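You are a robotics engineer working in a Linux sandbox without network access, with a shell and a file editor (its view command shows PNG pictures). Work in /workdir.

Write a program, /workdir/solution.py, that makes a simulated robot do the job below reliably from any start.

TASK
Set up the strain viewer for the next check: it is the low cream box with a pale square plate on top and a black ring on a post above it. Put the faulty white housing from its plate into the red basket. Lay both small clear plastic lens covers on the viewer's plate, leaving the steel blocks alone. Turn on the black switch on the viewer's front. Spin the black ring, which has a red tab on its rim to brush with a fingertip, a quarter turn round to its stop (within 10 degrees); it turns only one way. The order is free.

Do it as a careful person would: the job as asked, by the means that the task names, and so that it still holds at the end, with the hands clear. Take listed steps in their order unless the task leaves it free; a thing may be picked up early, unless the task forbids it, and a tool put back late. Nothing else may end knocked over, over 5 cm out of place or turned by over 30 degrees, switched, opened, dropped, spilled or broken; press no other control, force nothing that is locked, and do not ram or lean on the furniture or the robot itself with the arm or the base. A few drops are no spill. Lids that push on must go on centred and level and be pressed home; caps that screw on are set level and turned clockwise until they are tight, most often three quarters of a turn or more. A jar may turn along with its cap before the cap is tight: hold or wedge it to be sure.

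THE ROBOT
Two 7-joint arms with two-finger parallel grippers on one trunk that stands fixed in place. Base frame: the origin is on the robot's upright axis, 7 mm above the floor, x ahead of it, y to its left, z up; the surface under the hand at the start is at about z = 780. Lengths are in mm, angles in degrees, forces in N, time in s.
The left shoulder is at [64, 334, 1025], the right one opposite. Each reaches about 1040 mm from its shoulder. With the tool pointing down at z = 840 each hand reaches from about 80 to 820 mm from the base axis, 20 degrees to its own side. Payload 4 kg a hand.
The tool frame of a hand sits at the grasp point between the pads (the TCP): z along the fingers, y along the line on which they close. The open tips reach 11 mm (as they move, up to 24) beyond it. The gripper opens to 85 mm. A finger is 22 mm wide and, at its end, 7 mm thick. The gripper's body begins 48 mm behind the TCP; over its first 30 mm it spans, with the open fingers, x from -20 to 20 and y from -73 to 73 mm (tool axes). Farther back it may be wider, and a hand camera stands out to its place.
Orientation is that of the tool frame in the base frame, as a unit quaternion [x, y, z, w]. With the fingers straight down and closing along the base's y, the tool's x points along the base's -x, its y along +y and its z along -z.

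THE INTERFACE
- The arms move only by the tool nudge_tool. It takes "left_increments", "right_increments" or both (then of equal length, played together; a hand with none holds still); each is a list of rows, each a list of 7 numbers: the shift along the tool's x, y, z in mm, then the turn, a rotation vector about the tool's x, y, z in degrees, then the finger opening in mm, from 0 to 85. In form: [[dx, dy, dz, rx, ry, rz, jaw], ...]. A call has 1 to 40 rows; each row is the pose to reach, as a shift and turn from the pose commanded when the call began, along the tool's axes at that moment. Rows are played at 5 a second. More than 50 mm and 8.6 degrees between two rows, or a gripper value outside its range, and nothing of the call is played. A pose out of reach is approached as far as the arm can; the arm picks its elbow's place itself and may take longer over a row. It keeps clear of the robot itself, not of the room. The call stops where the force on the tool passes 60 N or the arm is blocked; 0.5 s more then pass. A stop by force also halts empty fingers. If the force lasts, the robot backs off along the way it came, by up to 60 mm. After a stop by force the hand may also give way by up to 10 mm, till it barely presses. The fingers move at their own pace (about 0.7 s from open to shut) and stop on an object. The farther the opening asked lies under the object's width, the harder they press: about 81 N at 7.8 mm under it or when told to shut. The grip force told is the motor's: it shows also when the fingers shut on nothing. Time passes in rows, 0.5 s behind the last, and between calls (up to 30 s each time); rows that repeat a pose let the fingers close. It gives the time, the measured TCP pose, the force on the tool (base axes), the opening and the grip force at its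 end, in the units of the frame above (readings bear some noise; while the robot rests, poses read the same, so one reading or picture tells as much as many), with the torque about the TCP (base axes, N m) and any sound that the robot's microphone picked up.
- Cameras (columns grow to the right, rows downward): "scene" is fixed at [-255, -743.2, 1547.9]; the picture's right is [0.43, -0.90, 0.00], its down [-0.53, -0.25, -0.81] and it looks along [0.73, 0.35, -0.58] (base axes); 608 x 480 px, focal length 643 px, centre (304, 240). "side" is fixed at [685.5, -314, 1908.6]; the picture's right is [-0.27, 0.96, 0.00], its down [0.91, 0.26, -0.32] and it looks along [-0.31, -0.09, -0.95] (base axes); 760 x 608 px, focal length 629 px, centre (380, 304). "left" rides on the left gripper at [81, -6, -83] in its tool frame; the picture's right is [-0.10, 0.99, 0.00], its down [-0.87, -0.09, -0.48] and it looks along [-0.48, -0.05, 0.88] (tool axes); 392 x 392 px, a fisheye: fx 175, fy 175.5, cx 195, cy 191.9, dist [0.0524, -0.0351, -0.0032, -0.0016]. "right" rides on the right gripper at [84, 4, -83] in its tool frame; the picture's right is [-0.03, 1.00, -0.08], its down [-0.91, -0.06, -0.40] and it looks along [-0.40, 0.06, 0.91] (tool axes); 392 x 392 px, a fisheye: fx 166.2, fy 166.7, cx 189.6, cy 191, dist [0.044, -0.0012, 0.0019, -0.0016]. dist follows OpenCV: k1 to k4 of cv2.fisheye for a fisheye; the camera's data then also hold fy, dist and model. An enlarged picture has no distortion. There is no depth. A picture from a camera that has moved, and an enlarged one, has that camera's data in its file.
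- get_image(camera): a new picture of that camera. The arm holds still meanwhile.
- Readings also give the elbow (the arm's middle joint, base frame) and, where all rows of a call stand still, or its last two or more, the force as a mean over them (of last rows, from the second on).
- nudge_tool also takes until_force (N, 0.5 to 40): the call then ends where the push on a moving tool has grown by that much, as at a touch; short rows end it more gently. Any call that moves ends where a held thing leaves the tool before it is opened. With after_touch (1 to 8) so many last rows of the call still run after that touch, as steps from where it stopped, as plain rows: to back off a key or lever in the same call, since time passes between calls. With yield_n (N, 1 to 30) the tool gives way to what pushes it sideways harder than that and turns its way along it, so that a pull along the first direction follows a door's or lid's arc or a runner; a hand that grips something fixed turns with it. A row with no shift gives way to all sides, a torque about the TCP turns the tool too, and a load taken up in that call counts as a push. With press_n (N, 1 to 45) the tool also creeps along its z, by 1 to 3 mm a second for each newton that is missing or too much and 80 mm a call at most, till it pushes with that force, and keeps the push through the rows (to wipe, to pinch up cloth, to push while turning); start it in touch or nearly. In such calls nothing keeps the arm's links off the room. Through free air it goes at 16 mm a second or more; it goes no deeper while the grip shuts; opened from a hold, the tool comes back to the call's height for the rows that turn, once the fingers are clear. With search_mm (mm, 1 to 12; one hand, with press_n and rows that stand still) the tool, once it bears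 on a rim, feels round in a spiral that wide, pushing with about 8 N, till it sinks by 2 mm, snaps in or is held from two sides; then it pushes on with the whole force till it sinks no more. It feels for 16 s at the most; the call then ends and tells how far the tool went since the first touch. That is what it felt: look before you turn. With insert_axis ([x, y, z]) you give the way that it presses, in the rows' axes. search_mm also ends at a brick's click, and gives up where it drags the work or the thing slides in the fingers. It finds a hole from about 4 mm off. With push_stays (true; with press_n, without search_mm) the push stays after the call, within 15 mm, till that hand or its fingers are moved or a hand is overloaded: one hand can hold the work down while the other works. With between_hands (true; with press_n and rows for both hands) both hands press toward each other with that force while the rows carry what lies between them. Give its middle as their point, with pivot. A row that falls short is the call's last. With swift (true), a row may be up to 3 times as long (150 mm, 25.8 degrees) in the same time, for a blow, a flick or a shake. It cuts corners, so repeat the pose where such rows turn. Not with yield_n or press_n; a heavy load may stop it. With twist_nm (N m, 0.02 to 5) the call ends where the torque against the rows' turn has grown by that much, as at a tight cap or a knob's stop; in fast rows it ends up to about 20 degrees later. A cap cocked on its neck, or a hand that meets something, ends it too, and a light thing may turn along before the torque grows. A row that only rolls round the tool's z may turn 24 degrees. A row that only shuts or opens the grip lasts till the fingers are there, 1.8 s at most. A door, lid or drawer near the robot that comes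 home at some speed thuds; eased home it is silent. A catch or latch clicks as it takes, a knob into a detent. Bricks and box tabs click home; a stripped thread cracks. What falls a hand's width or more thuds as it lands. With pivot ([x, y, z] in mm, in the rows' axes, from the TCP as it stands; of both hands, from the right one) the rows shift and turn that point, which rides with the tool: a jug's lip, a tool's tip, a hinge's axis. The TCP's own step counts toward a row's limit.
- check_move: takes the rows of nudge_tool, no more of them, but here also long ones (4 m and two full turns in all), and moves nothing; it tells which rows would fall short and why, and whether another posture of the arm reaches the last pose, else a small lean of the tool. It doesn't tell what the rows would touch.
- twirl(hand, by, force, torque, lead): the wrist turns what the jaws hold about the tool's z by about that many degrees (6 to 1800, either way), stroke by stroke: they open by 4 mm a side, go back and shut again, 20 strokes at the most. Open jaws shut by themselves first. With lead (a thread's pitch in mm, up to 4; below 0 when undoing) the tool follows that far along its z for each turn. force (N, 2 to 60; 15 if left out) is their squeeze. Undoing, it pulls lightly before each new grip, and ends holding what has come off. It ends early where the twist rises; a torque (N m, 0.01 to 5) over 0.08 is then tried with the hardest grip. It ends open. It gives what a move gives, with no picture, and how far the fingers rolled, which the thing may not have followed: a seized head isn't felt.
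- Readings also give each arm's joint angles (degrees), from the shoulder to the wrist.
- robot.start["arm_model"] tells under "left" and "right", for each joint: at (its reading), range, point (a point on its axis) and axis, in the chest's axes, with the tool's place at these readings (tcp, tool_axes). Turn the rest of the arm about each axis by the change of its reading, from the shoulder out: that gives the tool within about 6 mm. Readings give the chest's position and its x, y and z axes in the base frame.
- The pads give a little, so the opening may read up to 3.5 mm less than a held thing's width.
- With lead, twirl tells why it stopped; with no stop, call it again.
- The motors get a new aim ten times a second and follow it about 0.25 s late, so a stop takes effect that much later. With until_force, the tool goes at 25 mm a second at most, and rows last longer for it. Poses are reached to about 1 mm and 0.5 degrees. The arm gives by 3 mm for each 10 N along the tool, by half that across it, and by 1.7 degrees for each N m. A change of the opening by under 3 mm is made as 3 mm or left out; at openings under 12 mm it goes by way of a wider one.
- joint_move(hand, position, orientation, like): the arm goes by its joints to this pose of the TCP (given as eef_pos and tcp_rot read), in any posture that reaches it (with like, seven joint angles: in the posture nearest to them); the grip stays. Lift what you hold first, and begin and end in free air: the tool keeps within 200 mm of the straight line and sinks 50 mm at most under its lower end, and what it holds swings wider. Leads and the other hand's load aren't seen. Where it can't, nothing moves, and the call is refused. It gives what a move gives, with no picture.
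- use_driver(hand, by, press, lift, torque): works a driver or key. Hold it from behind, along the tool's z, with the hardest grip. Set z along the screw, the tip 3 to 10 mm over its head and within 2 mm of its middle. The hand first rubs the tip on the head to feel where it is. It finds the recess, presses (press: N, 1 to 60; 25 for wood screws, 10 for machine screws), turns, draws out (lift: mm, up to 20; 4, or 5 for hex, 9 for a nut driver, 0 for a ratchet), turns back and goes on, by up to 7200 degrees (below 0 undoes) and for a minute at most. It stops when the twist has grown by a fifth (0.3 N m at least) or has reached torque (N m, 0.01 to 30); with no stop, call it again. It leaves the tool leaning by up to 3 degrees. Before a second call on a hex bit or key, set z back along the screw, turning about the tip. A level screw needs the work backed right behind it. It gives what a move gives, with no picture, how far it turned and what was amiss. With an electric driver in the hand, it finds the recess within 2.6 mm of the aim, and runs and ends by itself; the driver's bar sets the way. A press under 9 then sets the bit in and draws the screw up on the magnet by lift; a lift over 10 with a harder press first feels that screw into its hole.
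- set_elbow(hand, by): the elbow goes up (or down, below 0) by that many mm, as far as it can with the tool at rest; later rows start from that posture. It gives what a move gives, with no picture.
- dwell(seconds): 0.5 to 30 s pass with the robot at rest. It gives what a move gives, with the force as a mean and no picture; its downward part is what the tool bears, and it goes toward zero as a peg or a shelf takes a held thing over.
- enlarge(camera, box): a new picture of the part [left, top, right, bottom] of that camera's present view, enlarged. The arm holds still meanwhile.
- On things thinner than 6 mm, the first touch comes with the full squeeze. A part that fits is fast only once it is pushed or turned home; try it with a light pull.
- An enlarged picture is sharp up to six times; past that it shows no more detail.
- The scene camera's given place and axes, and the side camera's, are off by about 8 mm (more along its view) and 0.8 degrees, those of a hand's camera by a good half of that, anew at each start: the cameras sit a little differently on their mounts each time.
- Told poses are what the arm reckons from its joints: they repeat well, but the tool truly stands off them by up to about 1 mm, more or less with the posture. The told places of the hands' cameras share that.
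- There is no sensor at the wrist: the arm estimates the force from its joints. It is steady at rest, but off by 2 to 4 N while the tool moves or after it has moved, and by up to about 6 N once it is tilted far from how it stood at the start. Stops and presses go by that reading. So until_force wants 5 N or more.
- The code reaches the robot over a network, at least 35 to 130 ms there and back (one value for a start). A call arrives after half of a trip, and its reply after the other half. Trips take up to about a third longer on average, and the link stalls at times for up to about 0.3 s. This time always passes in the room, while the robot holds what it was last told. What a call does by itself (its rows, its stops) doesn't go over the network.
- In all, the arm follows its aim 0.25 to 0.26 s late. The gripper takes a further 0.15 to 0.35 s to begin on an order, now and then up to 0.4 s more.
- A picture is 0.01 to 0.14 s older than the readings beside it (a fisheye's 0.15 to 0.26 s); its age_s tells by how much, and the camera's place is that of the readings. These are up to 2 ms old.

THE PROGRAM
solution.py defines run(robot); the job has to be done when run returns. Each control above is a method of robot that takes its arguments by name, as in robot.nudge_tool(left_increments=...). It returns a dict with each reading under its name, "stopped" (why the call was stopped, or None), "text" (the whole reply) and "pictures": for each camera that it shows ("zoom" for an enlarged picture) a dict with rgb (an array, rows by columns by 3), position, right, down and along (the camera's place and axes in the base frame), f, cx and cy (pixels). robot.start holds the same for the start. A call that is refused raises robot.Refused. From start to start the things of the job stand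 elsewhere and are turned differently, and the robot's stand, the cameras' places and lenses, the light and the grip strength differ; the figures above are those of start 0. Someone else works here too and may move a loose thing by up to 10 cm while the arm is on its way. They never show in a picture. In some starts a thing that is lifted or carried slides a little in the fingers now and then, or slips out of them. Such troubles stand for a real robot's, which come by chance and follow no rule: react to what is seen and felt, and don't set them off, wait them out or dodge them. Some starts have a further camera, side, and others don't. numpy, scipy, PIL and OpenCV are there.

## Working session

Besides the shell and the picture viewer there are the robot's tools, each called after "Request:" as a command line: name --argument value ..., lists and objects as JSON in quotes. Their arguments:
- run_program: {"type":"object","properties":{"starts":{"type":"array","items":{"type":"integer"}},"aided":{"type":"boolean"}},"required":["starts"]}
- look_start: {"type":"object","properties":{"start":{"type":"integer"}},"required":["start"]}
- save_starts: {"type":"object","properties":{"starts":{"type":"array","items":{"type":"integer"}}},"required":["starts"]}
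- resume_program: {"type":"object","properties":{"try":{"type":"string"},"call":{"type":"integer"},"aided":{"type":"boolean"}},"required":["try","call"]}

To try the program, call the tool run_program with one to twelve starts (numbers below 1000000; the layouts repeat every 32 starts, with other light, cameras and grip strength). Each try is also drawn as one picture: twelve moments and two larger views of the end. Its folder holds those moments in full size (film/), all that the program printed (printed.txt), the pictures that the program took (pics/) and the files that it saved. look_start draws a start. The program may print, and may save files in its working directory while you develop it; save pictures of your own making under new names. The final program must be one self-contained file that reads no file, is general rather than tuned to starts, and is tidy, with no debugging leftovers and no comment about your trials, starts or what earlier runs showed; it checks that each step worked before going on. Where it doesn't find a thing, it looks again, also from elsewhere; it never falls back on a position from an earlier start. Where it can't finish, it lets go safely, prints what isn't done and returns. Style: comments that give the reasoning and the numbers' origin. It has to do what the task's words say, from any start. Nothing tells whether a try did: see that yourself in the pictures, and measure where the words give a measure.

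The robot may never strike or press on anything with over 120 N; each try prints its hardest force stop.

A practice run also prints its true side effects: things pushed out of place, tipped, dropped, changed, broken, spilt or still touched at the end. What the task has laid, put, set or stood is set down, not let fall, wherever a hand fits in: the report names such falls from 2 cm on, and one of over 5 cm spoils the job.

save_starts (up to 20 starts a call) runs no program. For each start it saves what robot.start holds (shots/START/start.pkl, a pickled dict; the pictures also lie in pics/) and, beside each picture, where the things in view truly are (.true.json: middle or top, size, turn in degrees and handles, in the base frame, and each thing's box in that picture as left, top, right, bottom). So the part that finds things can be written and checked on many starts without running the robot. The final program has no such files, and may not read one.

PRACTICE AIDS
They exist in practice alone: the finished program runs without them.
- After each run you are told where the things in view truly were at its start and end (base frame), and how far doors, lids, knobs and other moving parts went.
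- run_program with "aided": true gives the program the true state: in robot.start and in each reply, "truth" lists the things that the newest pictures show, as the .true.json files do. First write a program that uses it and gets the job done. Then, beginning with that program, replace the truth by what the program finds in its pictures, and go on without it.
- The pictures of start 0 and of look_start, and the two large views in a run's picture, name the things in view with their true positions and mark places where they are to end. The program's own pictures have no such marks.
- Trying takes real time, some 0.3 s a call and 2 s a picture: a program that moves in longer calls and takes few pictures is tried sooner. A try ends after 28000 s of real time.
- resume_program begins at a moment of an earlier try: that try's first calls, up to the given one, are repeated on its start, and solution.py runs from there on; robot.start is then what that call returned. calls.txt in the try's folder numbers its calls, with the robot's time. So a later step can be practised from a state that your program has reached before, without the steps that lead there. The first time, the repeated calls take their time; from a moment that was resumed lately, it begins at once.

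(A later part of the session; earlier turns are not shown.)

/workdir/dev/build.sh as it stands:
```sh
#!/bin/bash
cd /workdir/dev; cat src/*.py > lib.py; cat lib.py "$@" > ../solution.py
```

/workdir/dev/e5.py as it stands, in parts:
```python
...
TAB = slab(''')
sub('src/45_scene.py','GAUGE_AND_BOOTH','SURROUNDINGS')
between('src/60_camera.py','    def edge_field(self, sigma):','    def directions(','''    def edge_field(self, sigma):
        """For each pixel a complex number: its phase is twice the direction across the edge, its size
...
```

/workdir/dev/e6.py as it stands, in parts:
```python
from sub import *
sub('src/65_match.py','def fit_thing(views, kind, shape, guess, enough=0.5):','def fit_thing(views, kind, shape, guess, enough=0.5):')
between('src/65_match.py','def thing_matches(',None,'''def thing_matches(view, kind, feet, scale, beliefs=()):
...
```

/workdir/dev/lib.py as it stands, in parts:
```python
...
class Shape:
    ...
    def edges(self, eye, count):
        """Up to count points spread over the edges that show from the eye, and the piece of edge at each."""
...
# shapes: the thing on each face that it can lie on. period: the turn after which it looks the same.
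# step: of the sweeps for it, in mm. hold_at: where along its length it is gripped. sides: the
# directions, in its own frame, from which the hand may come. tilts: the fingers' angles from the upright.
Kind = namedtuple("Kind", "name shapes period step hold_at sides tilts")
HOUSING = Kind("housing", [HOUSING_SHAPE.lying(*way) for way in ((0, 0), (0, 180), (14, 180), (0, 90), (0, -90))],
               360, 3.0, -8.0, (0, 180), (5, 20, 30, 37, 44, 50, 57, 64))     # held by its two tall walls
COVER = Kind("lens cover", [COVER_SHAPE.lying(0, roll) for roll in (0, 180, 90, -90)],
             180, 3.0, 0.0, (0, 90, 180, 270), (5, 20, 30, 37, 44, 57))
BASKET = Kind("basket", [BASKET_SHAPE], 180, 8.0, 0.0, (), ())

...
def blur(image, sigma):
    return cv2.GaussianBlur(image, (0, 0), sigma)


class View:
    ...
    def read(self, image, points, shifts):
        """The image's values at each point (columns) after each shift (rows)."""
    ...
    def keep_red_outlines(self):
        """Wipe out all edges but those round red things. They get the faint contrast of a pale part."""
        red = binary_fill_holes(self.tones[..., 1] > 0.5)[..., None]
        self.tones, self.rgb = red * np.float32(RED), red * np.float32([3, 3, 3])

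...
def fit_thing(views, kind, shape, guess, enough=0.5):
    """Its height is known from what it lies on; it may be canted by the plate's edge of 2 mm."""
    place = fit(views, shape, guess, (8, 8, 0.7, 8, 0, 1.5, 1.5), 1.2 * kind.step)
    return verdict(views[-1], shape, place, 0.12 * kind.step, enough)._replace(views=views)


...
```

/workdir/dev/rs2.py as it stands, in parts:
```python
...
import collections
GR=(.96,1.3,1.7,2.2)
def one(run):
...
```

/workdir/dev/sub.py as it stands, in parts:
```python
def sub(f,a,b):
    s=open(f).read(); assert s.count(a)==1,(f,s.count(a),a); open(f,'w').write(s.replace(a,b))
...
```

View /workdir/dev/m1.png

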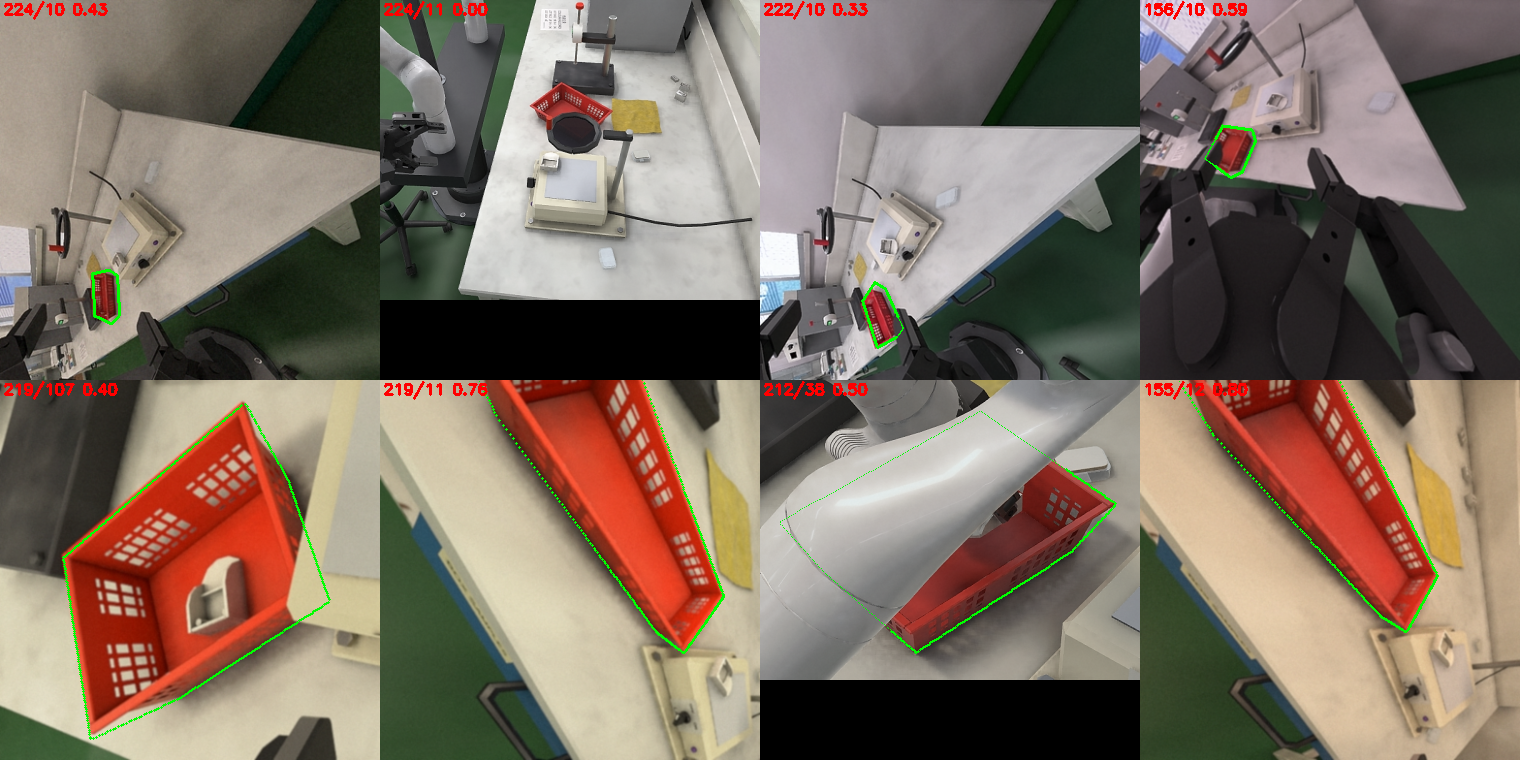

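```bash
cd /workdir/dev; export OMP_NUM_THREADS=1 OPENBLAS_NUM_THREADS=1; cat > e.py <<'E'
from sub import *
sub('45_scene','''# step: of the sweeps for it, in mm. hold_at: where along its length it is gripped. sides: the
# directions, in its own frame, from which the hand may come. tilts: the fingers' angles from the upright.
Kind = namedtuple("Kind", "name shapes period step hold_at sides tilts")''','''# step: of the sweeps for it. grain: how closely its model follows its true edges. hold_at: where along
# its length it is gripped. sides: the directions, in its own frame, from which the hand may come.
# tilts: the fingers' angles from the upright.
Kind = namedtuple("Kind", "name shapes period step grain hold_at sides tilts")''')
sub('45_scene','360, 3.0, -8.0,','360, 3.0, 0.36, -8.0,')
sub('45_scene','180, 3.0, 0.0,','180, 3.0, 0.36, 0.0,')
sub('45_scene','180, 8.0, 0.0,','180, 8.0, 2.5, 0.0,')
sub('65_match','0.12 * kind.step, enough','kind.grain, enough')
E
cat sub.py; python3 e.py; ./build.sh dbg.py; python3 bb.py | tail -12; sed -i 's/GR=(.96,1.3,1.7,2.2)/GR=(.96,2.5,3.2,4)/' rs2.py; python3 rs2.py 029 030 | grep -A6 -E "^(basket|wrong)"
```

```text
def sub(f,a,b):
    s=open(f).read(); assert s.count(a)==1,(f,s.count(a),a); open(f,'w').write(s.replace(a,b))
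def between(f,a,b,new):
    s=open(f).read(); i=s.index(a); j=s.index(b,i) if b else len(s); open(f,'w').write(s[:i]+new+s[j:])
016_start103 20 right 1.00 0.37 0.9 [0.34 0.78 0.22 0.36 0.87 0.2 ]
016_start103 33 right 1.00 0.36 2.2 [0.36 2.07 0.6  0.37 2.14 0.57]
017_start49 22 right 0.94 0.80 16.0 [ 0.8  15.98  3.51  0.77 17.56  3.35]
017_start49 890 scene 0.90 0.37 12.8 [ 0.37 12.89  4.84  0.37 12.86  4.83]
017_start49 892 scene 0.90 0.43 13.9 [ 0.43 13.93  5.04  0.44 13.89  5.04]
017_start52 10 right 0.95 0.39 1.1 [0.68 7.13 4.85 0.67 7.53 5.15]
017_start52 11 right 0.95 0.40 3.0 [0.36 1.72 0.55 0.36 1.93 0.55]
017_start53 10 right 0.85 0.66 2.8 [0.68 6.32 4.87 0.68 4.9  3.88]
112 bad 8 miss 9 [[ 0.42  0.89  0.09]
 [ 0.58  2.46  0.46]
 [ 0.82  4.83  1.21]
 [ 0.95 17.56  5.15]]
basket hand 82
[[0.25 0.31 0.53 0.79 0.94]
 [0.05 0.28 0.43 0.79 0.94]
 [0.06 0.32 0.57 0.8  0.97]
 [0.06 0.33 0.6  0.81 0.97]
 [0.06 0.34 0.65 0.86 0.97]]
   worst [('029_start224', 10, [0.43, 0.05, 0.06, 0.06, 0.06]), ('030_start215', 10, [0.59, 0.18, 0.18, 0.18, 0.18]), ('030_start220', 10, [0.64, 0.2, 0.2, 0.2, 0.2])]
basket scene 41
[[0.27 0.6  0.68 0.88 0.97]
 [0.26 0.48 0.58 0.88 0.97]
 [0.26 0.59 0.7  0.92 0.98]
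 [0.26 0.61 0.77 0.93 0.98]
 [0.26 0.64 0.81 0.95 0.97]]
   worst [('030_start218', 13, [0.27, 0.26, 0.26, 0.26, 0.26]), ('029_start212', 38, [0.5, 0.37, 0.49, 0.53, 0.58]), ('029_start229', 12, [0.57, 0.48, 0.57, 0.6, 0.62])]
--
wrong hand 82
[[ 0.    0.    0.    0.    0.  ]
 [-0.01  0.01  0.11  0.21  0.39]
 [-0.01  0.    0.12  0.22  0.39]
 [-0.01  0.    0.12  0.22  0.39]
 [-0.02  0.    0.12  0.23  0.39]]
   worst [('029_start224', 10, [0.0, 0.39, 0.39, 0.39, 0.39]), ('029_start219', 11, [0.0, 0.36, 0.39, 0.39, 0.38]), ('029_start219', 88, [0.0, 0.36, 0.35, 0.35, 0.35])]
wrong scene 41
[[ 0.    0.    0.    0.    0.  ]
 [-0.01  0.    0.08  0.19  0.28]
 [-0.01 -0.01  0.08  0.18  0.27]
 [-0.02 -0.01  0.07  0.18  0.27]
 [-0.02 -0.01  0.07  0.18  0.27]]
   worst [('029_start226', 69, [0.0, 0.28, 0.27, 0.27, 0.27]), ('029_start229', 11, [0.0, 0.22, 0.25, 0.27, 0.27]), ('029_start212', 11, [0.0, 0.2, 0.21, 0.22, 0.22])]Traceback (most recent call last):
  File "/workdir/dev/e.py", line 2, in <module>
    sub('45_scene','''# step: of the sweeps for it, in mm. hold_at: where along its length it is gripped. sides: the
    ~~~^^^^^^^^^^^^^^^^^^^^^^^^^^^^^^^^^^^^^^^^^^^^^^^^^^^^^^^^^^^^^^^^^^^^^^^^^^^^^^^^^^^^^^^^^^^^^^^^^^^^^^^^^^^^^
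    # directions, in its own frame, from which the hand may come. tilts: the fingers' angles from the upright.
    ^^^^^^^^^^^^^^^^^^^^^^^^^^^^^^^^^^^^^^^^^^^^^^^^^^^^^^^^^^^^^^^^^^^^^^^^^^^^^^^^^^^^^^^^^^^^^^^^^^^^^^^^^^
    ...<2 lines>...
    # tilts: the fingers' angles from the upright.
    ^^^^^^^^^^^^^^^^^^^^^^^^^^^^^^^^^^^^^^^^^^^^^^
    Kind = namedtuple("Kind", "name shapes period step grain hold_at sides tilts")''')
    ^^^^^^^^^^^^^^^^^^^^^^^^^^^^^^^^^^^^^^^^^^^^^^^^^^^^^^^^^^^^^^^^^^^^^^^^^^^^^^^^^^
  File "/workdir/dev/sub.py", line 2, in sub
    s=open(f).read(); assert s.count(a)==1,(f,s.count(a),a); open(f,'w').write(s.replace(a,b))
      ~~~~^^^
FileNotFoundError: [Errno 2] No such file or directory: '45_scene'
```

```bash
cd /workdir/dev; export OMP_NUM_THREADS=1 OPENBLAS_NUM_THREADS=1; cat > sub.py <<'E'
def P(f): return f if '.' in f else f'/workdir/dev/src/{f}.py'
def sub(f,a,b):
    f=P(f); s=open(f).read(); assert s.count(a)==1,(f,s.count(a),a); open(f,'w').write(s.replace(a,b))
def between(f,a,b,new):
    f=P(f); s=open(f).read(); i=s.index(a); j=s.index(b,i) if b else len(s); open(f,'w').write(s[:i]+new+s[j:])
E
python3 e.py; cat > e.py <<'E'
from sub import *
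sub('60_camera','''They get the faint contrast of a pale part."""''','''They get the faint contrast of a pale part,
        and are softened, since colour bleeds by a pixel or so."""''')
sub('60_camera','red * np.float32([3, 3, 3])','blur(red * np.float32([4, 4, 4]), 1.2)')
E
python3 e.py; ./build.sh dbg.py; python3 bb.py | tail -12; python3 rs2.py 029 030 | grep -A6 -E "^(basket|wrong)"
```

```text
015_start66 76 right 0.74 0.57 6.9 [0.58 6.4  0.45 0.58 6.38 0.44]
015_start68 47 right 0.61 0.37 2.7 [0.38 7.11 0.87 0.38 7.92 0.76]
015_start77 10 right 1.00 0.64 7.3 [0.7  8.34 3.57 0.65 8.65 0.28]
017_start49 22 right 0.94 0.84 15.7 [ 0.83 20.6   2.19  0.85 16.85  2.27]
017_start49 890 scene 0.90 0.47 12.8 [ 0.47 12.85  4.83  0.48 12.87  4.83]
017_start49 892 scene 0.90 0.62 14.0 [ 0.61 13.97  5.07  0.62 13.98  5.07]
017_start52 10 right 0.95 0.55 2.1 [0.69 6.97 5.27 0.69 6.91 5.28]
017_start53 10 right 0.85 0.73 2.0 [0.78 8.92 5.68 0.78 8.7  5.66]
112 bad 10 miss 0 [[ 0.54  0.96  0.08]
 [ 0.71  2.51  0.47]
 [ 0.91  5.04  1.27]
 [ 0.97 20.6   5.68]]
basket hand 82
[[0.25 0.31 0.53 0.79 0.94]
 [0.21 0.31 0.51 0.82 0.96]
 [0.22 0.35 0.59 0.81 0.97]
 [0.22 0.36 0.63 0.83 0.98]
 [0.21 0.36 0.66 0.86 0.97]]
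   worst [('029_start224', 10, [0.43, 0.21, 0.22, 0.22, 0.21]), ('030_start221', 10, [0.33, 0.28, 0.28, 0.28, 0.28]), ('029_start224', 58, [0.3, 0.3, 0.29, 0.29, 0.28])]
basket scene 41
[[0.27 0.6  0.68 0.88 0.97]
 [0.26 0.52 0.67 0.89 0.98]
 [0.26 0.6  0.74 0.93 0.98]
 [0.26 0.62 0.79 0.94 0.98]
 [0.28 0.64 0.82 0.95 0.97]]
   worst [('030_start218', 13, [0.27, 0.26, 0.26, 0.26, 0.28]), ('029_start212', 38, [0.5, 0.39, 0.5, 0.54, 0.59]), ('029_start229', 12, [0.57, 0.52, 0.58, 0.6, 0.62])]
--
wrong hand 82
[[ 0.    0.    0.    0.    0.  ]
 [-0.03  0.01  0.13  0.23  0.61]
 [-0.03  0.01  0.13  0.24  0.61]
 [-0.03  0.01  0.15  0.26  0.61]
 [-0.02  0.01  0.15  0.27  0.6 ]]
   worst [('029_start224', 10, [0.0, 0.61, 0.61, 0.61, 0.6]), ('029_start219', 11, [0.0, 0.37, 0.38, 0.38, 0.38]), ('030_start232', 44, [0.0, 0.31, 0.35, 0.37, 0.37])]
wrong scene 41
[[ 0.    0.    0.    0.    0.  ]
 [-0.01  0.    0.08  0.19  0.28]
 [-0.01 -0.01  0.07  0.18  0.28]
 [-0.02 -0.01  0.07  0.18  0.28]
 [-0.02 -0.01  0.08  0.19  0.27]]
   worst [('029_start229', 11, [0.0, 0.25, 0.28, 0.28, 0.27]), ('029_start226', 69, [0.0, 0.28, 0.27, 0.27, 0.27]), ('029_start212', 11, [0.0, 0.21, 0.22, 0.22, 0.22])]
```

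Request:
run_program --starts '[300,301,302,303,304,305,306,307,308,309,310,207]'

```text
start 300: the program ran to its end; ended at 344 s after 199 calls; force stops 0; side effects: none; picture: runs/032_start300/film.png
truly, at the start (base frame, mm): faulty housing middle [439.0, -612.0, 855.0], turned 172.0 degrees; reject basket middle [416.0, -371.0, 789.0], turned 10.0 degrees; sample lens cover middle [336.0, -785.0, 768.0], turned -53.0 degrees; strain viewer stage top [492.0, -637.0, 846.0], turned -96.0 degrees; dull lens cover middle [706.0, -528.0, 768.0], turned 72.0 degrees; strain viewer switch middle [388.0, -627.0, 809.0], turned to 0.0 degrees (shut 0.0, open 90.0); strain viewer filter ring middle [485.0, -636.0, 1024.0], turned to 0.0 degrees (shut 0.0, open 90.0); thickness gauge plunger middle [527.0, -127.0, 995.0], slid to -0.0 (shut 0.0, open 42.0)
truly, at the end (base frame, mm): faulty housing middle [417.0, -372.0, 772.0], turned 101.0 degrees; reject basket middle [416.0, -371.0, 789.0], turned 10.0 degrees; sample lens cover middle [463.0, -661.0, 853.0], turned -51.0 degrees; strain viewer stage top [492.0, -637.0, 846.0], turned -96.0 degrees; dull lens cover middle [521.0, -614.0, 853.0], turned 44.0 degrees; strain viewer switch middle [388.0, -627.0, 809.0], turned to 90.0 degrees (shut 0.0, open 90.0); strain viewer filter ring middle [488.0, -639.0, 1024.0], turned to 90.0 degrees (shut 0.0, open 90.0)
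truly, parts that move: strain viewer switch turns from 0 (shut) to 90 (open) degrees: 0 at the start, 0 to 90 on the way, 90 at the end; strain viewer filter ring turns from 0 (shut) to 90 (open) degrees: 0 at the start, 0 to 90 on the way, 90 at the end; thickness gauge plunger slides from 0 (shut) to 42 (open) mm: -0 at the start, -0 to -0 on the way, -0 at the end; test bench third drawer slides from 0 (shut) to 320 (open) mm: 0 at the start, 0 to 0 on the way, 0 at the end; light booth light selector turns from 0 (shut) to 120 (open) degrees: 0 at the start, 0 to 0 on the way, 0 at the end
Trying again: the fingers missed the housing.
The strain viewer is set up.

start 301: the program ran to its end; ended at 312 s after 184 calls; force stops 0; side effects: none; picture: runs/032_start301/film.png
truly, at the start (base frame, mm): faulty housing middle [547.0, -574.0, 878.0], turned -101.0 degrees; reject basket middle [431.0, -288.0, 809.0], turned 164.0 degrees; sample lens cover middle [329.0, -846.0, 788.0], turned -25.0 degrees; strain viewer stage top [511.0, -613.0, 868.0], turned -92.0 degrees; dull lens cover middle [758.0, -458.0, 788.0], turned -20.0 degrees; strain viewer switch middle [403.0, -609.0, 830.0], turned to 0.0 degrees (shut 0.0, open 90.0); strain viewer filter ring middle [504.0, -613.0, 1053.0], turned to 0.0 degrees (shut 0.0, open 90.0); thickness gauge plunger middle [517.0, -83.0, 1023.0], slid to -0.0 (shut 0.0, open 43.0); light booth light selector middle [544.0, 234.0, 1213.0], turned to 0.0 degrees (shut 0.0, open 120.0)
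truly, at the end (base frame, mm): faulty housing middle [433.0, -289.0, 792.0], turned 164.0 degrees; reject basket middle [431.0, -288.0, 809.0], turned 164.0 degrees; sample lens cover middle [483.0, -639.0, 876.0], turned 13.0 degrees; strain viewer stage top [511.0, -613.0, 868.0], turned -92.0 degrees; dull lens cover middle [485.0, -585.0, 876.0], turned -78.0 degrees; strain viewer switch middle [403.0, -609.0, 830.0], turned to 90.0 degrees (shut 0.0, open 90.0); strain viewer filter ring middle [506.0, -615.0, 1053.0], turned to 90.0 degrees (shut 0.0, open 90.0); light booth light selector middle [544.0, 234.0, 1213.0], turned to 0.0 degrees (shut 0.0, open 120.0); colour record sheet middle [418.0, 384.0, 780.0], its own corners [[346.0, 481.0, 780.0], [355.0, 279.0, 780.0], [490.0, 286.0, 780.0], [480.0, 488.0, 780.0]], 100% lying open
truly, parts that move: strain viewer switch turns from 0 (shut) to 90 (open) degrees: 0 at the start, 0 to 90 on the way, 90 at the end; strain viewer filter ring turns from 0 (shut) to 90 (open) degrees: 0 at the start, 0 to 90 on the way, 90 at the end; thickness gauge plunger slides from 0 (shut) to 43 (open) mm: -0 at the start, -0 to -0 on the way, -0 at the end; light booth light selector turns from 0 (shut) to 120 (open) degrees: 0 at the start, 0 to 0 on the way, 0 at the end; test bench third drawer slides from 0 (shut) to 332 (open) mm: 0 at the start, 0 to 0 on the way, 0 at the end
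The strain viewer is set up.

start 302: the program ran to its end; ended at 333 s after 188 calls; force stops 0; side effects: none; picture: runs/032_start302/film.png
truly, at the start (base frame, mm): faulty housing middle [528.0, -744.0, 850.0], turned 99.0 degrees; reject basket middle [420.0, -461.0, 784.0], turned 104.0 degrees; sample lens cover middle [542.0, -874.0, 764.0], turned 122.0 degrees; strain viewer stage top [524.0, -703.0, 841.0], turned -95.0 degrees; dull lens cover middle [730.0, -685.0, 764.0], turned 160.0 degrees; strain viewer switch middle [420.0, -693.0, 804.0], turned to 0.0 degrees (shut 0.0, open 90.0); strain viewer filter ring middle [517.0, -702.0, 1019.0], turned to 0.0 degrees (shut 0.0, open 90.0); thickness gauge plunger middle [554.0, -196.0, 990.0], slid to -0.0 (shut 0.0, open 42.0); light booth light selector middle [596.0, 106.0, 1172.0], turned to -0.0 degrees (shut 0.0, open 120.0)
truly, at the end (base frame, mm): faulty housing middle [421.0, -463.0, 768.0], turned 14.0 degrees; reject basket middle [420.0, -461.0, 784.0], turned 104.0 degrees; sample lens cover middle [495.0, -727.0, 849.0], turned 145.0 degrees; strain viewer stage top [524.0, -703.0, 841.0], turned -95.0 degrees; dull lens cover middle [553.0, -680.0, 849.0], turned 146.0 degrees; strain viewer switch middle [420.0, -693.0, 804.0], turned to 90.0 degrees (shut 0.0, open 90.0); strain viewer filter ring middle [519.0, -705.0, 1019.0], turned to 90.0 degrees (shut 0.0, open 90.0); light booth light selector middle [596.0, 106.0, 1172.0], turned to -0.0 degrees (shut 0.0, open 120.0); colour record sheet middle [482.0, 256.0, 757.0], its own corners [[417.0, 353.0, 756.0], [417.0, 159.0, 757.0], [546.0, 159.0, 756.0], [547.0, 352.0, 756.0]], 100%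 lying open
truly, parts that move: strain viewer switch turns from 0 (shut) to 90 (open) degrees: 0 at the start, 0 to 90 on the way, 90 at the end; strain viewer filter ring turns from 0 (shut) to 90 (open) degrees: 0 at the start, 0 to 90 on the way, 90 at the end; thickness gauge plunger slides from 0 (shut) to 42 (open) mm: -0 at the start, -0 to -0 on the way, -0 at the end; light booth light selector turns from 0 (shut) to 120 (open) degrees: -0 at the start, -0 to -0 on the way, -0 at the end; test bench third drawer slides from 0 (shut) to 318 (open) mm: 0 at the start, 0 to 0 on the way, 0 at the end
The strain viewer is set up.

start 303: the program ran to its end; ended at 443 s after 223 calls; force stops 0; side effects: none; picture: runs/032_start303/film.png
truly, at the start (base frame, mm): faulty housing middle [302.0, -669.0, 997.0], turned 30.0 degrees; reject basket middle [349.0, -941.0, 920.0], turned 10.0 degrees; sample lens cover middle [162.0, -464.0, 896.0], turned 146.0 degrees; strain viewer stage top [278.0, -725.0, 986.0], turned 96.0 degrees; dull lens cover middle [54.0, -879.0, 896.0], turned 33.0 degrees; strain viewer switch middle [399.0, -713.0, 943.0], turned to 0.0 degrees (shut 0.0, open 90.0); strain viewer filter ring middle [286.0, -725.0, 1194.0], turned to 0.0 degrees (shut 0.0, open 90.0)
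truly, at the end (base frame, mm): faulty housing middle [406.0, -934.0, 901.0], turned -169.0 degrees; reject basket middle [349.0, -941.0, 920.0], turned 10.0 degrees; sample lens cover middle [310.0, -756.0, 995.0], turned 126.0 degrees; strain viewer stage top [278.0, -725.0, 986.0], turned 96.0 degrees; dull lens cover middle [242.0, -697.0, 995.0], turned 50.0 degrees; strain viewer switch middle [399.0, -713.0, 943.0], turned to 90.0 degrees (shut 0.0, open 90.0); strain viewer filter ring middle [283.0, -722.0, 1194.0], turned to 90.0 degrees (shut 0.0, open 90.0)
truly, parts that move: strain viewer switch turns from 0 (shut) to 90 (open) degrees: 0 at the start, 0 to 90 on the way, 90 at the end; strain viewer filter ring turns from 0 (shut) to 90 (open) degrees: 0 at the start, 0 to 90 on the way, 90 at the end; test bench third drawer slides from 0 (shut) to 372 (open) mm: 0 at the start, 0 to 0 on the way, 0 at the end; thickness gauge plunger slides from 0 (shut) to 49 (open) mm: -0 at the start, -0 to -0 on the way, -0 at the end
Trying again: the fingers missed the lens cover.
The strain viewer is set up.

start 304: the program ran to its end; ended at 342 s after 218 calls; force stops 0; side effects: none; picture: runs/032_start304/film.png
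truly, at the start (base frame, mm): faulty housing middle [567.0, -714.0, 881.0], turned 61.0 degrees; reject basket middle [436.0, -439.0, 813.0], turned -129.0 degrees; sample lens cover middle [522.0, -944.0, 792.0], turned 47.0 degrees; strain viewer stage top [504.0, -704.0, 871.0], turned -89.0 degrees; dull lens cover middle [817.0, -607.0, 792.0], turned 94.0 degrees; strain viewer switch middle [398.0, -706.0, 834.0], turned to 0.0 degrees (shut 0.0, open 90.0); strain viewer filter ring middle [497.0, -704.0, 1053.0], turned to 0.0 degrees (shut 0.0, open 90.0); light booth light selector middle [484.0, 127.0, 1210.0], turned to 0.0 degrees (shut 0.0, open 120.0); thickness gauge plunger middle [477.0, -185.0, 1023.0], slid to -0.0 (shut 0.0, open 43.0)
truly, at the end (base frame, mm): faulty housing middle [421.0, -428.0, 797.0], turned 169.0 degrees; reject basket middle [436.0, -439.0, 813.0], turned -129.0 degrees; sample lens cover middle [478.0, -730.0, 879.0], turned 107.0 degrees; strain viewer stage top [504.0, -704.0, 871.0], turned -89.0 degrees; dull lens cover middle [530.0, -675.0, 879.0], turned 62.0 degrees; strain viewer switch middle [398.0, -706.0, 834.0], turned to 90.0 degrees (shut 0.0, open 90.0); strain viewer filter ring middle [500.0, -706.0, 1053.0], turned to 90.0 degrees (shut 0.0, open 90.0); colour chip middle [324.0, 634.0, 790.0], turned -85.0 degrees; colour chip middle [323.0, 710.0, 790.0], turned -90.0 degrees; chip tray middle [360.0, 711.0, 798.0], turned -89.0 degrees; colour chip middle [400.0, 636.0, 790.0], turned -92.0 degrees; colour chip middle [321.0, 785.0, 790.0], turned -92.0 degrees; colour chip middle [398.0, 712.0, 790.0], turned -92.0 degrees
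truly, parts that move: strain viewer switch turns from 0 (shut) to 90 (open) degrees: 0 at the start, 0 to 90 on the way, 90 at the end; strain viewer filter ring turns from 0 (shut) to 90 (open) degrees: 0 at the start, 0 to 90 on the way, 90 at the end; light booth light selector turns from 0 (shut) to 120 (open) degrees: 0 at the start, 0 to 0 on the way, 0 at the end; thickness gauge plunger slides from 0 (shut) to 43 (open) mm: -0 at the start, -0 to -0 on the way, -0 at the end; test bench third drawer slides from 0 (shut) to 325 (open) mm: 0 at the start, 0 to 0 on the way, 0 at the end
Trying again: the housing isn't seen where it was.
The strain viewer is set up.

start 305: the program ran to its end; ended at 310 s after 185 calls; force stops 0; side effects: none; picture: runs/032_start305/film.png
truly, at the start (base frame, mm): faulty housing middle [496.0, -425.0, 842.0], turned -58.0 degrees; reject basket middle [466.0, -174.0, 776.0], turned 73.0 degrees; sample lens cover middle [440.0, -634.0, 755.0], turned 160.0 degrees; strain viewer stage top [473.0, -478.0, 833.0], turned -88.0 degrees; dull lens cover middle [798.0, -238.0, 755.0], turned 171.0 degrees; strain viewer switch middle [369.0, -482.0, 796.0], turned to 0.0 degrees (shut 0.0, open 90.0); strain viewer filter ring middle [466.0, -478.0, 1010.0], turned to 0.0 degrees (shut 0.0, open 90.0); thickness gauge plunger middle [436.0, 28.0, 981.0], slid to -0.0 (shut 0.0, open 42.0)
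truly, at the end (base frame, mm): faulty housing middle [486.0, -178.0, 760.0], turned -16.0 degrees; reject basket middle [466.0, -174.0, 776.0], turned 73.0 degrees; sample lens cover middle [448.0, -505.0, 840.0], turned 167.0 degrees; strain viewer stage top [473.0, -478.0, 833.0], turned -88.0 degrees; dull lens cover middle [499.0, -449.0, 840.0], turned 77.0 degrees; strain viewer switch middle [369.0, -482.0, 796.0], turned to 90.0 degrees (shut 0.0, open 90.0); strain viewer filter ring middle [468.0, -480.0, 1010.0], turned to 90.0 degrees (shut 0.0, open 90.0); colour record sheet middle [304.0, 466.0, 748.0], its own corners [[228.0, 554.0, 748.0], [253.0, 362.0, 748.0], [381.0, 378.0, 748.0], [356.0, 570.0, 748.0]], 100% lying open
truly, parts that move: strain viewer switch turns from 0 (shut) to 90 (open) degrees: 0 at the start, 0 to 90 on the way, 90 at the end; strain viewer filter ring turns from 0 (shut) to 90 (open) degrees: 0 at the start, 0 to 90 on the way, 90 at the end; thickness gauge plunger slides from 0 (shut) to 42 (open) mm: -0 at the start, -0 to -0 on the way, -0 at the end; test bench third drawer slides from 0 (shut) to 318 (open) mm: 0 at the start, 0 to 0 on the way, 0 at the end
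The strain viewer is set up.

start 306: the program ran to its end; ended at 358 s after 232 calls; force stops 0; side effects: none; picture: runs/032_start306/film.png
truly, at the start (base frame, mm): faulty housing middle [547.0, -695.0, 890.0], turned 59.0 degrees; reject basket middle [567.0, -304.0, 821.0], turned -176.0 degrees; sample lens cover middle [646.0, -882.0, 800.0], turned -171.0 degrees; strain viewer stage top [586.0, -668.0, 880.0], turned -89.0 degrees; dull lens cover middle [756.0, -465.0, 800.0], turned -150.0 degrees; strain viewer switch middle [478.0, -671.0, 842.0], turned to 0.0 degrees (shut 0.0, open 90.0); strain viewer filter ring middle [579.0, -669.0, 1064.0], turned to 0.0 degrees (shut 0.0, open 90.0); light booth light selector middle [566.0, 173.0, 1222.0], turned to 0.0 degrees (shut 0.0, open 120.0); thickness gauge plunger middle [559.0, -143.0, 1034.0], slid to -0.0 (shut 0.0, open 43.0)
truly, at the end (base frame, mm): faulty housing middle [566.0, -304.0, 805.0], turned 94.0 degrees; reject basket middle [567.0, -304.0, 821.0], turned -176.0 degrees; sample lens cover middle [615.0, -696.0, 888.0], turned -134.0 degrees; strain viewer stage top [586.0, -668.0, 880.0], turned -89.0 degrees; dull lens cover middle [558.0, -641.0, 888.0], turned 151.0 degrees; strain viewer switch middle [478.0, -671.0, 842.0], turned to 90.0 degrees (shut 0.0, open 90.0); strain viewer filter ring middle [581.0, -671.0, 1064.0], turned to 90.0 degrees (shut 0.0, open 90.0); light booth light selector middle [566.0, 173.0, 1222.0], turned to 0.0 degrees (shut 0.0, open 120.0); thickness gauge plunger middle [559.0, -143.0, 1034.0], slid to -0.0 (shut 0.0, open 43.0); colour record sheet middle [432.0, 313.0, 793.0], its own corners [[354.0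, 406.0, 792.0], [376.0, 206.0, 792.0], [509.0, 221.0, 792.0], [487.0, 420.0, 792.0]], 100% lying open
truly, parts that move: strain viewer switch turns from 0 (shut) to 90 (open) degrees: 0 at the start, 0 to 90 on the way, 90 at the end; strain viewer filter ring turns from 0 (shut) to 90 (open) degrees: 0 at the start, 0 to 90 on the way, 90 at the end; light booth light selector turns from 0 (shut) to 120 (open) degrees: 0 at the start, 0 to 0 on the way, 0 at the end; thickness gauge plunger slides from 0 (shut) to 43 (open) mm: -0 at the start, -0 to -0 on the way, -0 at the end; test bench third drawer slides from 0 (shut) to 329 (open) mm: 0 at the start, 0 to 0 on the way, 0 at the end
The strain viewer is set up.

start 307: the program ran to its end; ended at 345 s after 221 calls; force stops 0; side effects: none; picture: runs/032_start307/film.png
truly, at the start (base frame, mm): faulty housing middle [601.0, -600.0, 863.0], turned 53.0 degrees; reject basket middle [458.0, -376.0, 797.0], turned -86.0 degrees; sample lens cover middle [489.0, -639.0, 776.0], turned -18.0 degrees; strain viewer stage top [628.0, -578.0, 854.0], turned -83.0 degrees; dull lens cover middle [645.0, -206.0, 776.0], turned -67.0 degrees; strain viewer switch middle [523.0, -591.0, 817.0], turned to 0.0 degrees (shut 0.0, open 90.0); strain viewer filter ring middle [621.0, -579.0, 1034.0], turned to 0.0 degrees (shut 0.0, open 90.0); thickness gauge plunger middle [552.0, -70.0, 1004.0], slid to -0.0 (shut 0.0, open 42.0); light booth light selector middle [530.0, 238.0, 1189.0], turned to -0.0 degrees (shut 0.0, open 120.0)
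truly, at the end (base frame, mm): faulty housing middle [456.0, -374.0, 780.0], turned 94.0 degrees; reject basket middle [458.0, -376.0, 797.0], turned -86.0 degrees; sample lens cover middle [598.0, -554.0, 862.0], turned -8.0 degrees; strain viewer stage top [628.0, -578.0, 854.0], turned -83.0 degrees; dull lens cover middle [657.0, -602.0, 862.0], turned -113.0 degrees; strain viewer switch middle [523.0, -591.0, 817.0], turned to 90.0 degrees (shut 0.0, open 90.0); strain viewer filter ring middle [624.0, -581.0, 1034.0], turned to 90.0 degrees (shut 0.0, open 90.0); light booth light selector middle [530.0, 238.0, 1189.0], turned to -0.0 degrees (shut 0.0, open 120.0)
truly, parts that move: strain viewer switch turns from 0 (shut) to 90 (open) degrees: 0 at the start, 0 to 90 on the way, 90 at the end; strain viewer filter ring turns from 0 (shut) to 90 (open) degrees: 0 at the start, 0 to 90 on the way, 90 at the end; thickness gauge plunger slides from 0 (shut) to 42 (open) mm: -0 at the start, -0 to -0 on the way, -0 at the end; light booth light selector turns from 0 (shut) to 120 (open) degrees: -0 at the start, -0 to -0 on the way, -0 at the end; test bench third drawer slides from 0 (shut) to 322 (open) mm: 0 at the start, 0 to 0 on the way, 0 at the end
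Trying again: the housing isn't seen where it was.
The strain viewer is set up.

start 308: the program ran to its end; ended at 397 s after 208 calls; force stops 0; side effects: none; picture: runs/032_start308/film.png
truly, at the start (base frame, mm): faulty housing middle [428.0, -527.0, 958.0], turned 112.0 degrees; reject basket middle [475.0, -282.0, 884.0], turned -13.0 degrees; sample lens cover middle [394.0, -748.0, 861.0], turned 127.0 degrees; strain viewer stage top [492.0, -555.0, 947.0], turned -92.0 degrees; dull lens cover middle [657.0, -312.0, 861.0], turned 139.0 degrees; strain viewer switch middle [376.0, -550.0, 906.0], turned to 0.0 degrees (shut 0.0, open 90.0); strain viewer filter ring middle [484.0, -555.0, 1145.0], turned to 0.0 degrees (shut 0.0, open 90.0); colour record sheet middle [392.0, 510.0, 853.0], its own corners [[315.0, 615.0, 853.0], [325.0, 399.0, 853.0], [469.0, 406.0, 853.0], [459.0, 622.0, 853.0]], 100% lying open; thickness gauge plunger middle [498.0, 12.0, 1113.0], slid to -0.0 (shut 0.0, open 46.0)
truly, at the end (base frame, mm): faulty housing middle [520.0, -319.0, 866.0], turned 128.0 degrees; reject basket middle [475.0, -284.0, 884.0], turned -13.0 degrees; sample lens cover middle [461.0, -583.0, 956.0], turned 148.0 degrees; strain viewer stage top [492.0, -555.0, 947.0], turned -92.0 degrees; dull lens cover middle [523.0, -526.0, 956.0], turned 93.0 degrees; strain viewer switch middle [376.0, -550.0, 906.0], turned to 90.0 degrees (shut 0.0, open 90.0); strain viewer filter ring middle [487.0, -557.0, 1145.0], turned to 90.0 degrees (shut 0.0, open 90.0); colour record sheet middle [392.0, 510.0, 853.0], its own corners [[315.0, 615.0, 853.0], [325.0, 399.0, 853.0], [469.0, 406.0, 853.0], [459.0, 622.0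, 853.0]], 100% lying open; thickness gauge plunger middle [498.0, 12.0, 1113.0], slid to -0.0 (shut 0.0, open 46.0)
truly, parts that move: strain viewer switch turns from 0 (shut) to 90 (open) degrees: 0 at the start, 0 to 90 on the way, 90 at the end; strain viewer filter ring turns from 0 (shut) to 90 (open) degrees: 0 at the start, 0 to 90 on the way, 90 at the end; thickness gauge plunger slides from 0 (shut) to 46 (open) mm: -0 at the start, -0 to -0 on the way, -0 at the end; test bench third drawer slides from 0 (shut) to 355 (open) mm: 0 at the start, 0 to 0 on the way, 0 at the end
Trying again: the arm was stopped on its way (stopped (right hand): the held thing left the tool; the commanded pose is now the measured one).
The strain viewer is set up.

start 309: the program ran to its end; ended at 312 s after 179 calls; force stops 0; side effects: none; picture: runs/032_start309/film.png
truly, at the start (base frame, mm): faulty housing middle [555.0, -493.0, 981.0], turned -136.0 degrees; reject basket middle [425.0, -245.0, 904.0], turned -10.0 degrees; sample lens cover middle [298.0, -772.0, 880.0], turned 54.0 degrees; strain viewer stage top [527.0, -515.0, 970.0], turned -88.0 degrees; dull lens cover middle [819.0, -511.0, 880.0], turned -50.0 degrees; strain viewer switch middle [406.0, -519.0, 927.0], turned to 0.0 degrees (shut 0.0, open 90.0); strain viewer filter ring middle [519.0, -515.0, 1175.0], turned to 0.0 degrees (shut 0.0, open 90.0); thickness gauge plunger middle [493.0, 72.0, 1142.0], slid to -0.0 (shut 0.0, open 48.0); colour record sheet middle [347.0, 581.0, 872.0], its own corners [[260.0, 684.0, 872.0], [286.0, 461.0, 872.0], [434.0, 478.0, 872.0], [409.0, 701.0, 872.0]], 100% lying open
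truly, at the end (base frame, mm): faulty housing middle [424.0, -245.0, 885.0], turned -129.0 degrees; reject basket middle [425.0, -245.0, 904.0], turned -10.0 degrees; sample lens cover middle [496.0, -548.0, 978.0], turned 62.0 degrees; strain viewer stage top [527.0, -515.0, 970.0], turned -88.0 degrees; dull lens cover middle [556.0, -484.0, 978.0], turned -88.0 degrees; strain viewer switch middle [406.0, -519.0, 927.0], turned to 90.0 degrees (shut 0.0, open 90.0); strain viewer filter ring middle [521.0, -518.0, 1175.0], turned to 90.0 degrees (shut 0.0, open 90.0); light booth light selector middle [499.0, 425.0, 1353.0], turned to 0.0 degrees (shut 0.0, open 120.0); thickness gauge plunger middle [493.0, 72.0, 1142.0], slid to -0.0 (shut 0.0, open 48.0); colour record sheet middle [347.0, 581.0, 872.0], its own corners [[260.0, 684.0, 872.0], [286.0, 461.0, 872.0], [434.0, 478.0, 872.0], [409.0, 701.0, 872.0]], 100% lying open
truly, parts that move: strain viewer switch turns from 0 (shut) to 90 (open) degrees: 0 at the start, 0 to 90 on the way, 90 at the end; strain viewer filter ring turns from 0 (shut) to 90 (open) degrees: 0 at the start, 0 to 90 on the way, 90 at the end; thickness gauge plunger slides from 0 (shut) to 48 (open) mm: -0 at the start, -0 to -0 on the way, -0 at the end; test bench third drawer slides from 0 (shut) to 368 (open) mm: 0 at the start, 0 to 0 on the way, 0 at the end; light booth light selector turns from 0 (shut) to 120 (open) degrees: 0 at the start, 0 to 0 on the way, 0 at the end
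The strain viewer is set up.

start 310: the program ran to its end; ended at 554 s after 274 calls; force stops 0; side effects: none; picture: runs/032_start310/film.png
truly, at the start (base frame, mm): faulty housing middle [514.0, -565.0, 990.0], turned 77.0 degrees; reject basket middle [436.0, -256.0, 915.0], turned 176.0 degrees; sample lens cover middle [278.0, -855.0, 890.0], turned 15.0 degrees; strain viewer stage top [437.0, -596.0, 981.0], turned -92.0 degrees; dull lens cover middle [343.0, -415.0, 890.0], turned -56.0 degrees; strain viewer switch middle [315.0, -592.0, 938.0], turned to 0.0 degrees (shut 0.0, open 90.0); strain viewer filter ring middle [429.0, -595.0, 1188.0], turned to 0.0 degrees (shut 0.0, open 90.0); colour record sheet middle [316.0, 517.0, 882.0], its own corners [[233.0, 626.0, 882.0], [247.0, 400.0, 882.0], [398.0, 409.0, 882.0], [384.0, 635.0, 882.0]], 100% lying open; thickness gauge plunger middle [434.0, -3.0, 1154.0], slid to -0.0 (shut 0.0, open 48.0); test bench third drawer middle [346.0, -583.0, 745.0], slid to 0.0 (shut 0.0, open 371.0)
truly, at the end (base frame, mm): faulty housing middle [436.0, -270.0, 896.0], turned -94.0 degrees; reject basket middle [436.0, -256.0, 915.0], turned 176.0 degrees; sample lens cover middle [468.0, -627.0, 989.0], turned 58.0 degrees; strain viewer stage top [437.0, -596.0, 981.0], turned -92.0 degrees; dull lens cover middle [406.0, -564.0, 989.0], turned -107.0 degrees; strain viewer switch middle [315.0, -592.0, 938.0], turned to 90.0 degrees (shut 0.0, open 90.0); strain viewer filter ring middle [432.0, -598.0, 1188.0], turned to 90.0 degrees (shut 0.0, open 90.0); colour record sheet middle [316.0, 517.0, 882.0], its own corners [[233.0, 626.0, 882.0], [247.0, 400.0, 882.0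], [398.0, 409.0, 882.0], [384.0, 635.0, 882.0]], 100% lying open; thickness gauge plunger middle [434.0, -3.0, 1154.0], slid to -0.0 (shut 0.0, open 48.0)
truly, parts that move: strain viewer switch turns from 0 (shut) to 90 (open) degrees: 0 at the start, 0 to 90 on the way, 90 at the end; strain viewer filter ring turns from 0 (shut) to 90 (open) degrees: 0 at the start, 0 to 90 on the way, 90 at the end; thickness gauge plunger slides from 0 (shut) to 48 (open) mm: -0 at the start, -0 to -0 on the way, -0 at the end; test bench third drawer slides from 0 (shut) to 371 (open) mm: 0 at the start, 0 to 0 on the way, 0 at the end
Trying again: the fingers missed the lens cover.
The strain viewer is set up.

start 207: the program ran to its end; ended at 340 s after 185 calls; force stops 0; side effects: none; picture: runs/032_start207/film.png
truly, at the start (base frame, mm): faulty housing middle [302.0, -669.0, 997.0], turned 30.0 degrees; reject basket middle [349.0, -941.0, 920.0], turned 10.0 degrees; sample lens cover middle [162.0, -464.0, 896.0], turned 146.0 degrees; strain viewer stage top [278.0, -725.0, 986.0], turned 96.0 degrees; dull lens cover middle [54.0, -879.0, 896.0], turned 33.0 degrees; strain viewer switch middle [399.0, -713.0, 943.0], turned to 0.0 degrees (shut 0.0, open 90.0); strain viewer filter ring middle [286.0, -725.0, 1194.0], turned to 0.0 degrees (shut 0.0, open 90.0)
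truly, at the end (base frame, mm): faulty housing middle [301.0, -974.0, 901.0], turned 40.0 degrees; reject basket middle [349.0, -941.0, 920.0], turned 10.0 degrees; sample lens cover middle [313.0, -754.0, 995.0], turned -160.0 degrees; strain viewer stage top [278.0, -725.0, 986.0], turned 96.0 degrees; dull lens cover middle [244.0, -697.0, 995.0], turned 36.0 degrees; strain viewer switch middle [399.0, -713.0, 943.0], turned to 90.0 degrees (shut 0.0, open 90.0); strain viewer filter ring middle [283.0, -722.0, 1194.0], turned to 90.0 degrees (shut 0.0, open 90.0)
truly, parts that move: strain viewer switch turns from 0 (shut) to 90 (open) degrees: 0 at the start, 0 to 90 on the way, 90 at the end; strain viewer filter ring turns from 0 (shut) to 90 (open) degrees: 0 at the start, 0 to 90 on the way, 90 at the end; test bench third drawer slides from 0 (shut) to 372 (open) mm: 0 at the start, 0 to 0 on the way, 0 at the end; thickness gauge plunger slides from 0 (shut) to 49 (open) mm: -0 at the start, -0 to -0 on the way, -0 at the end
The strain viewer is set up.
```

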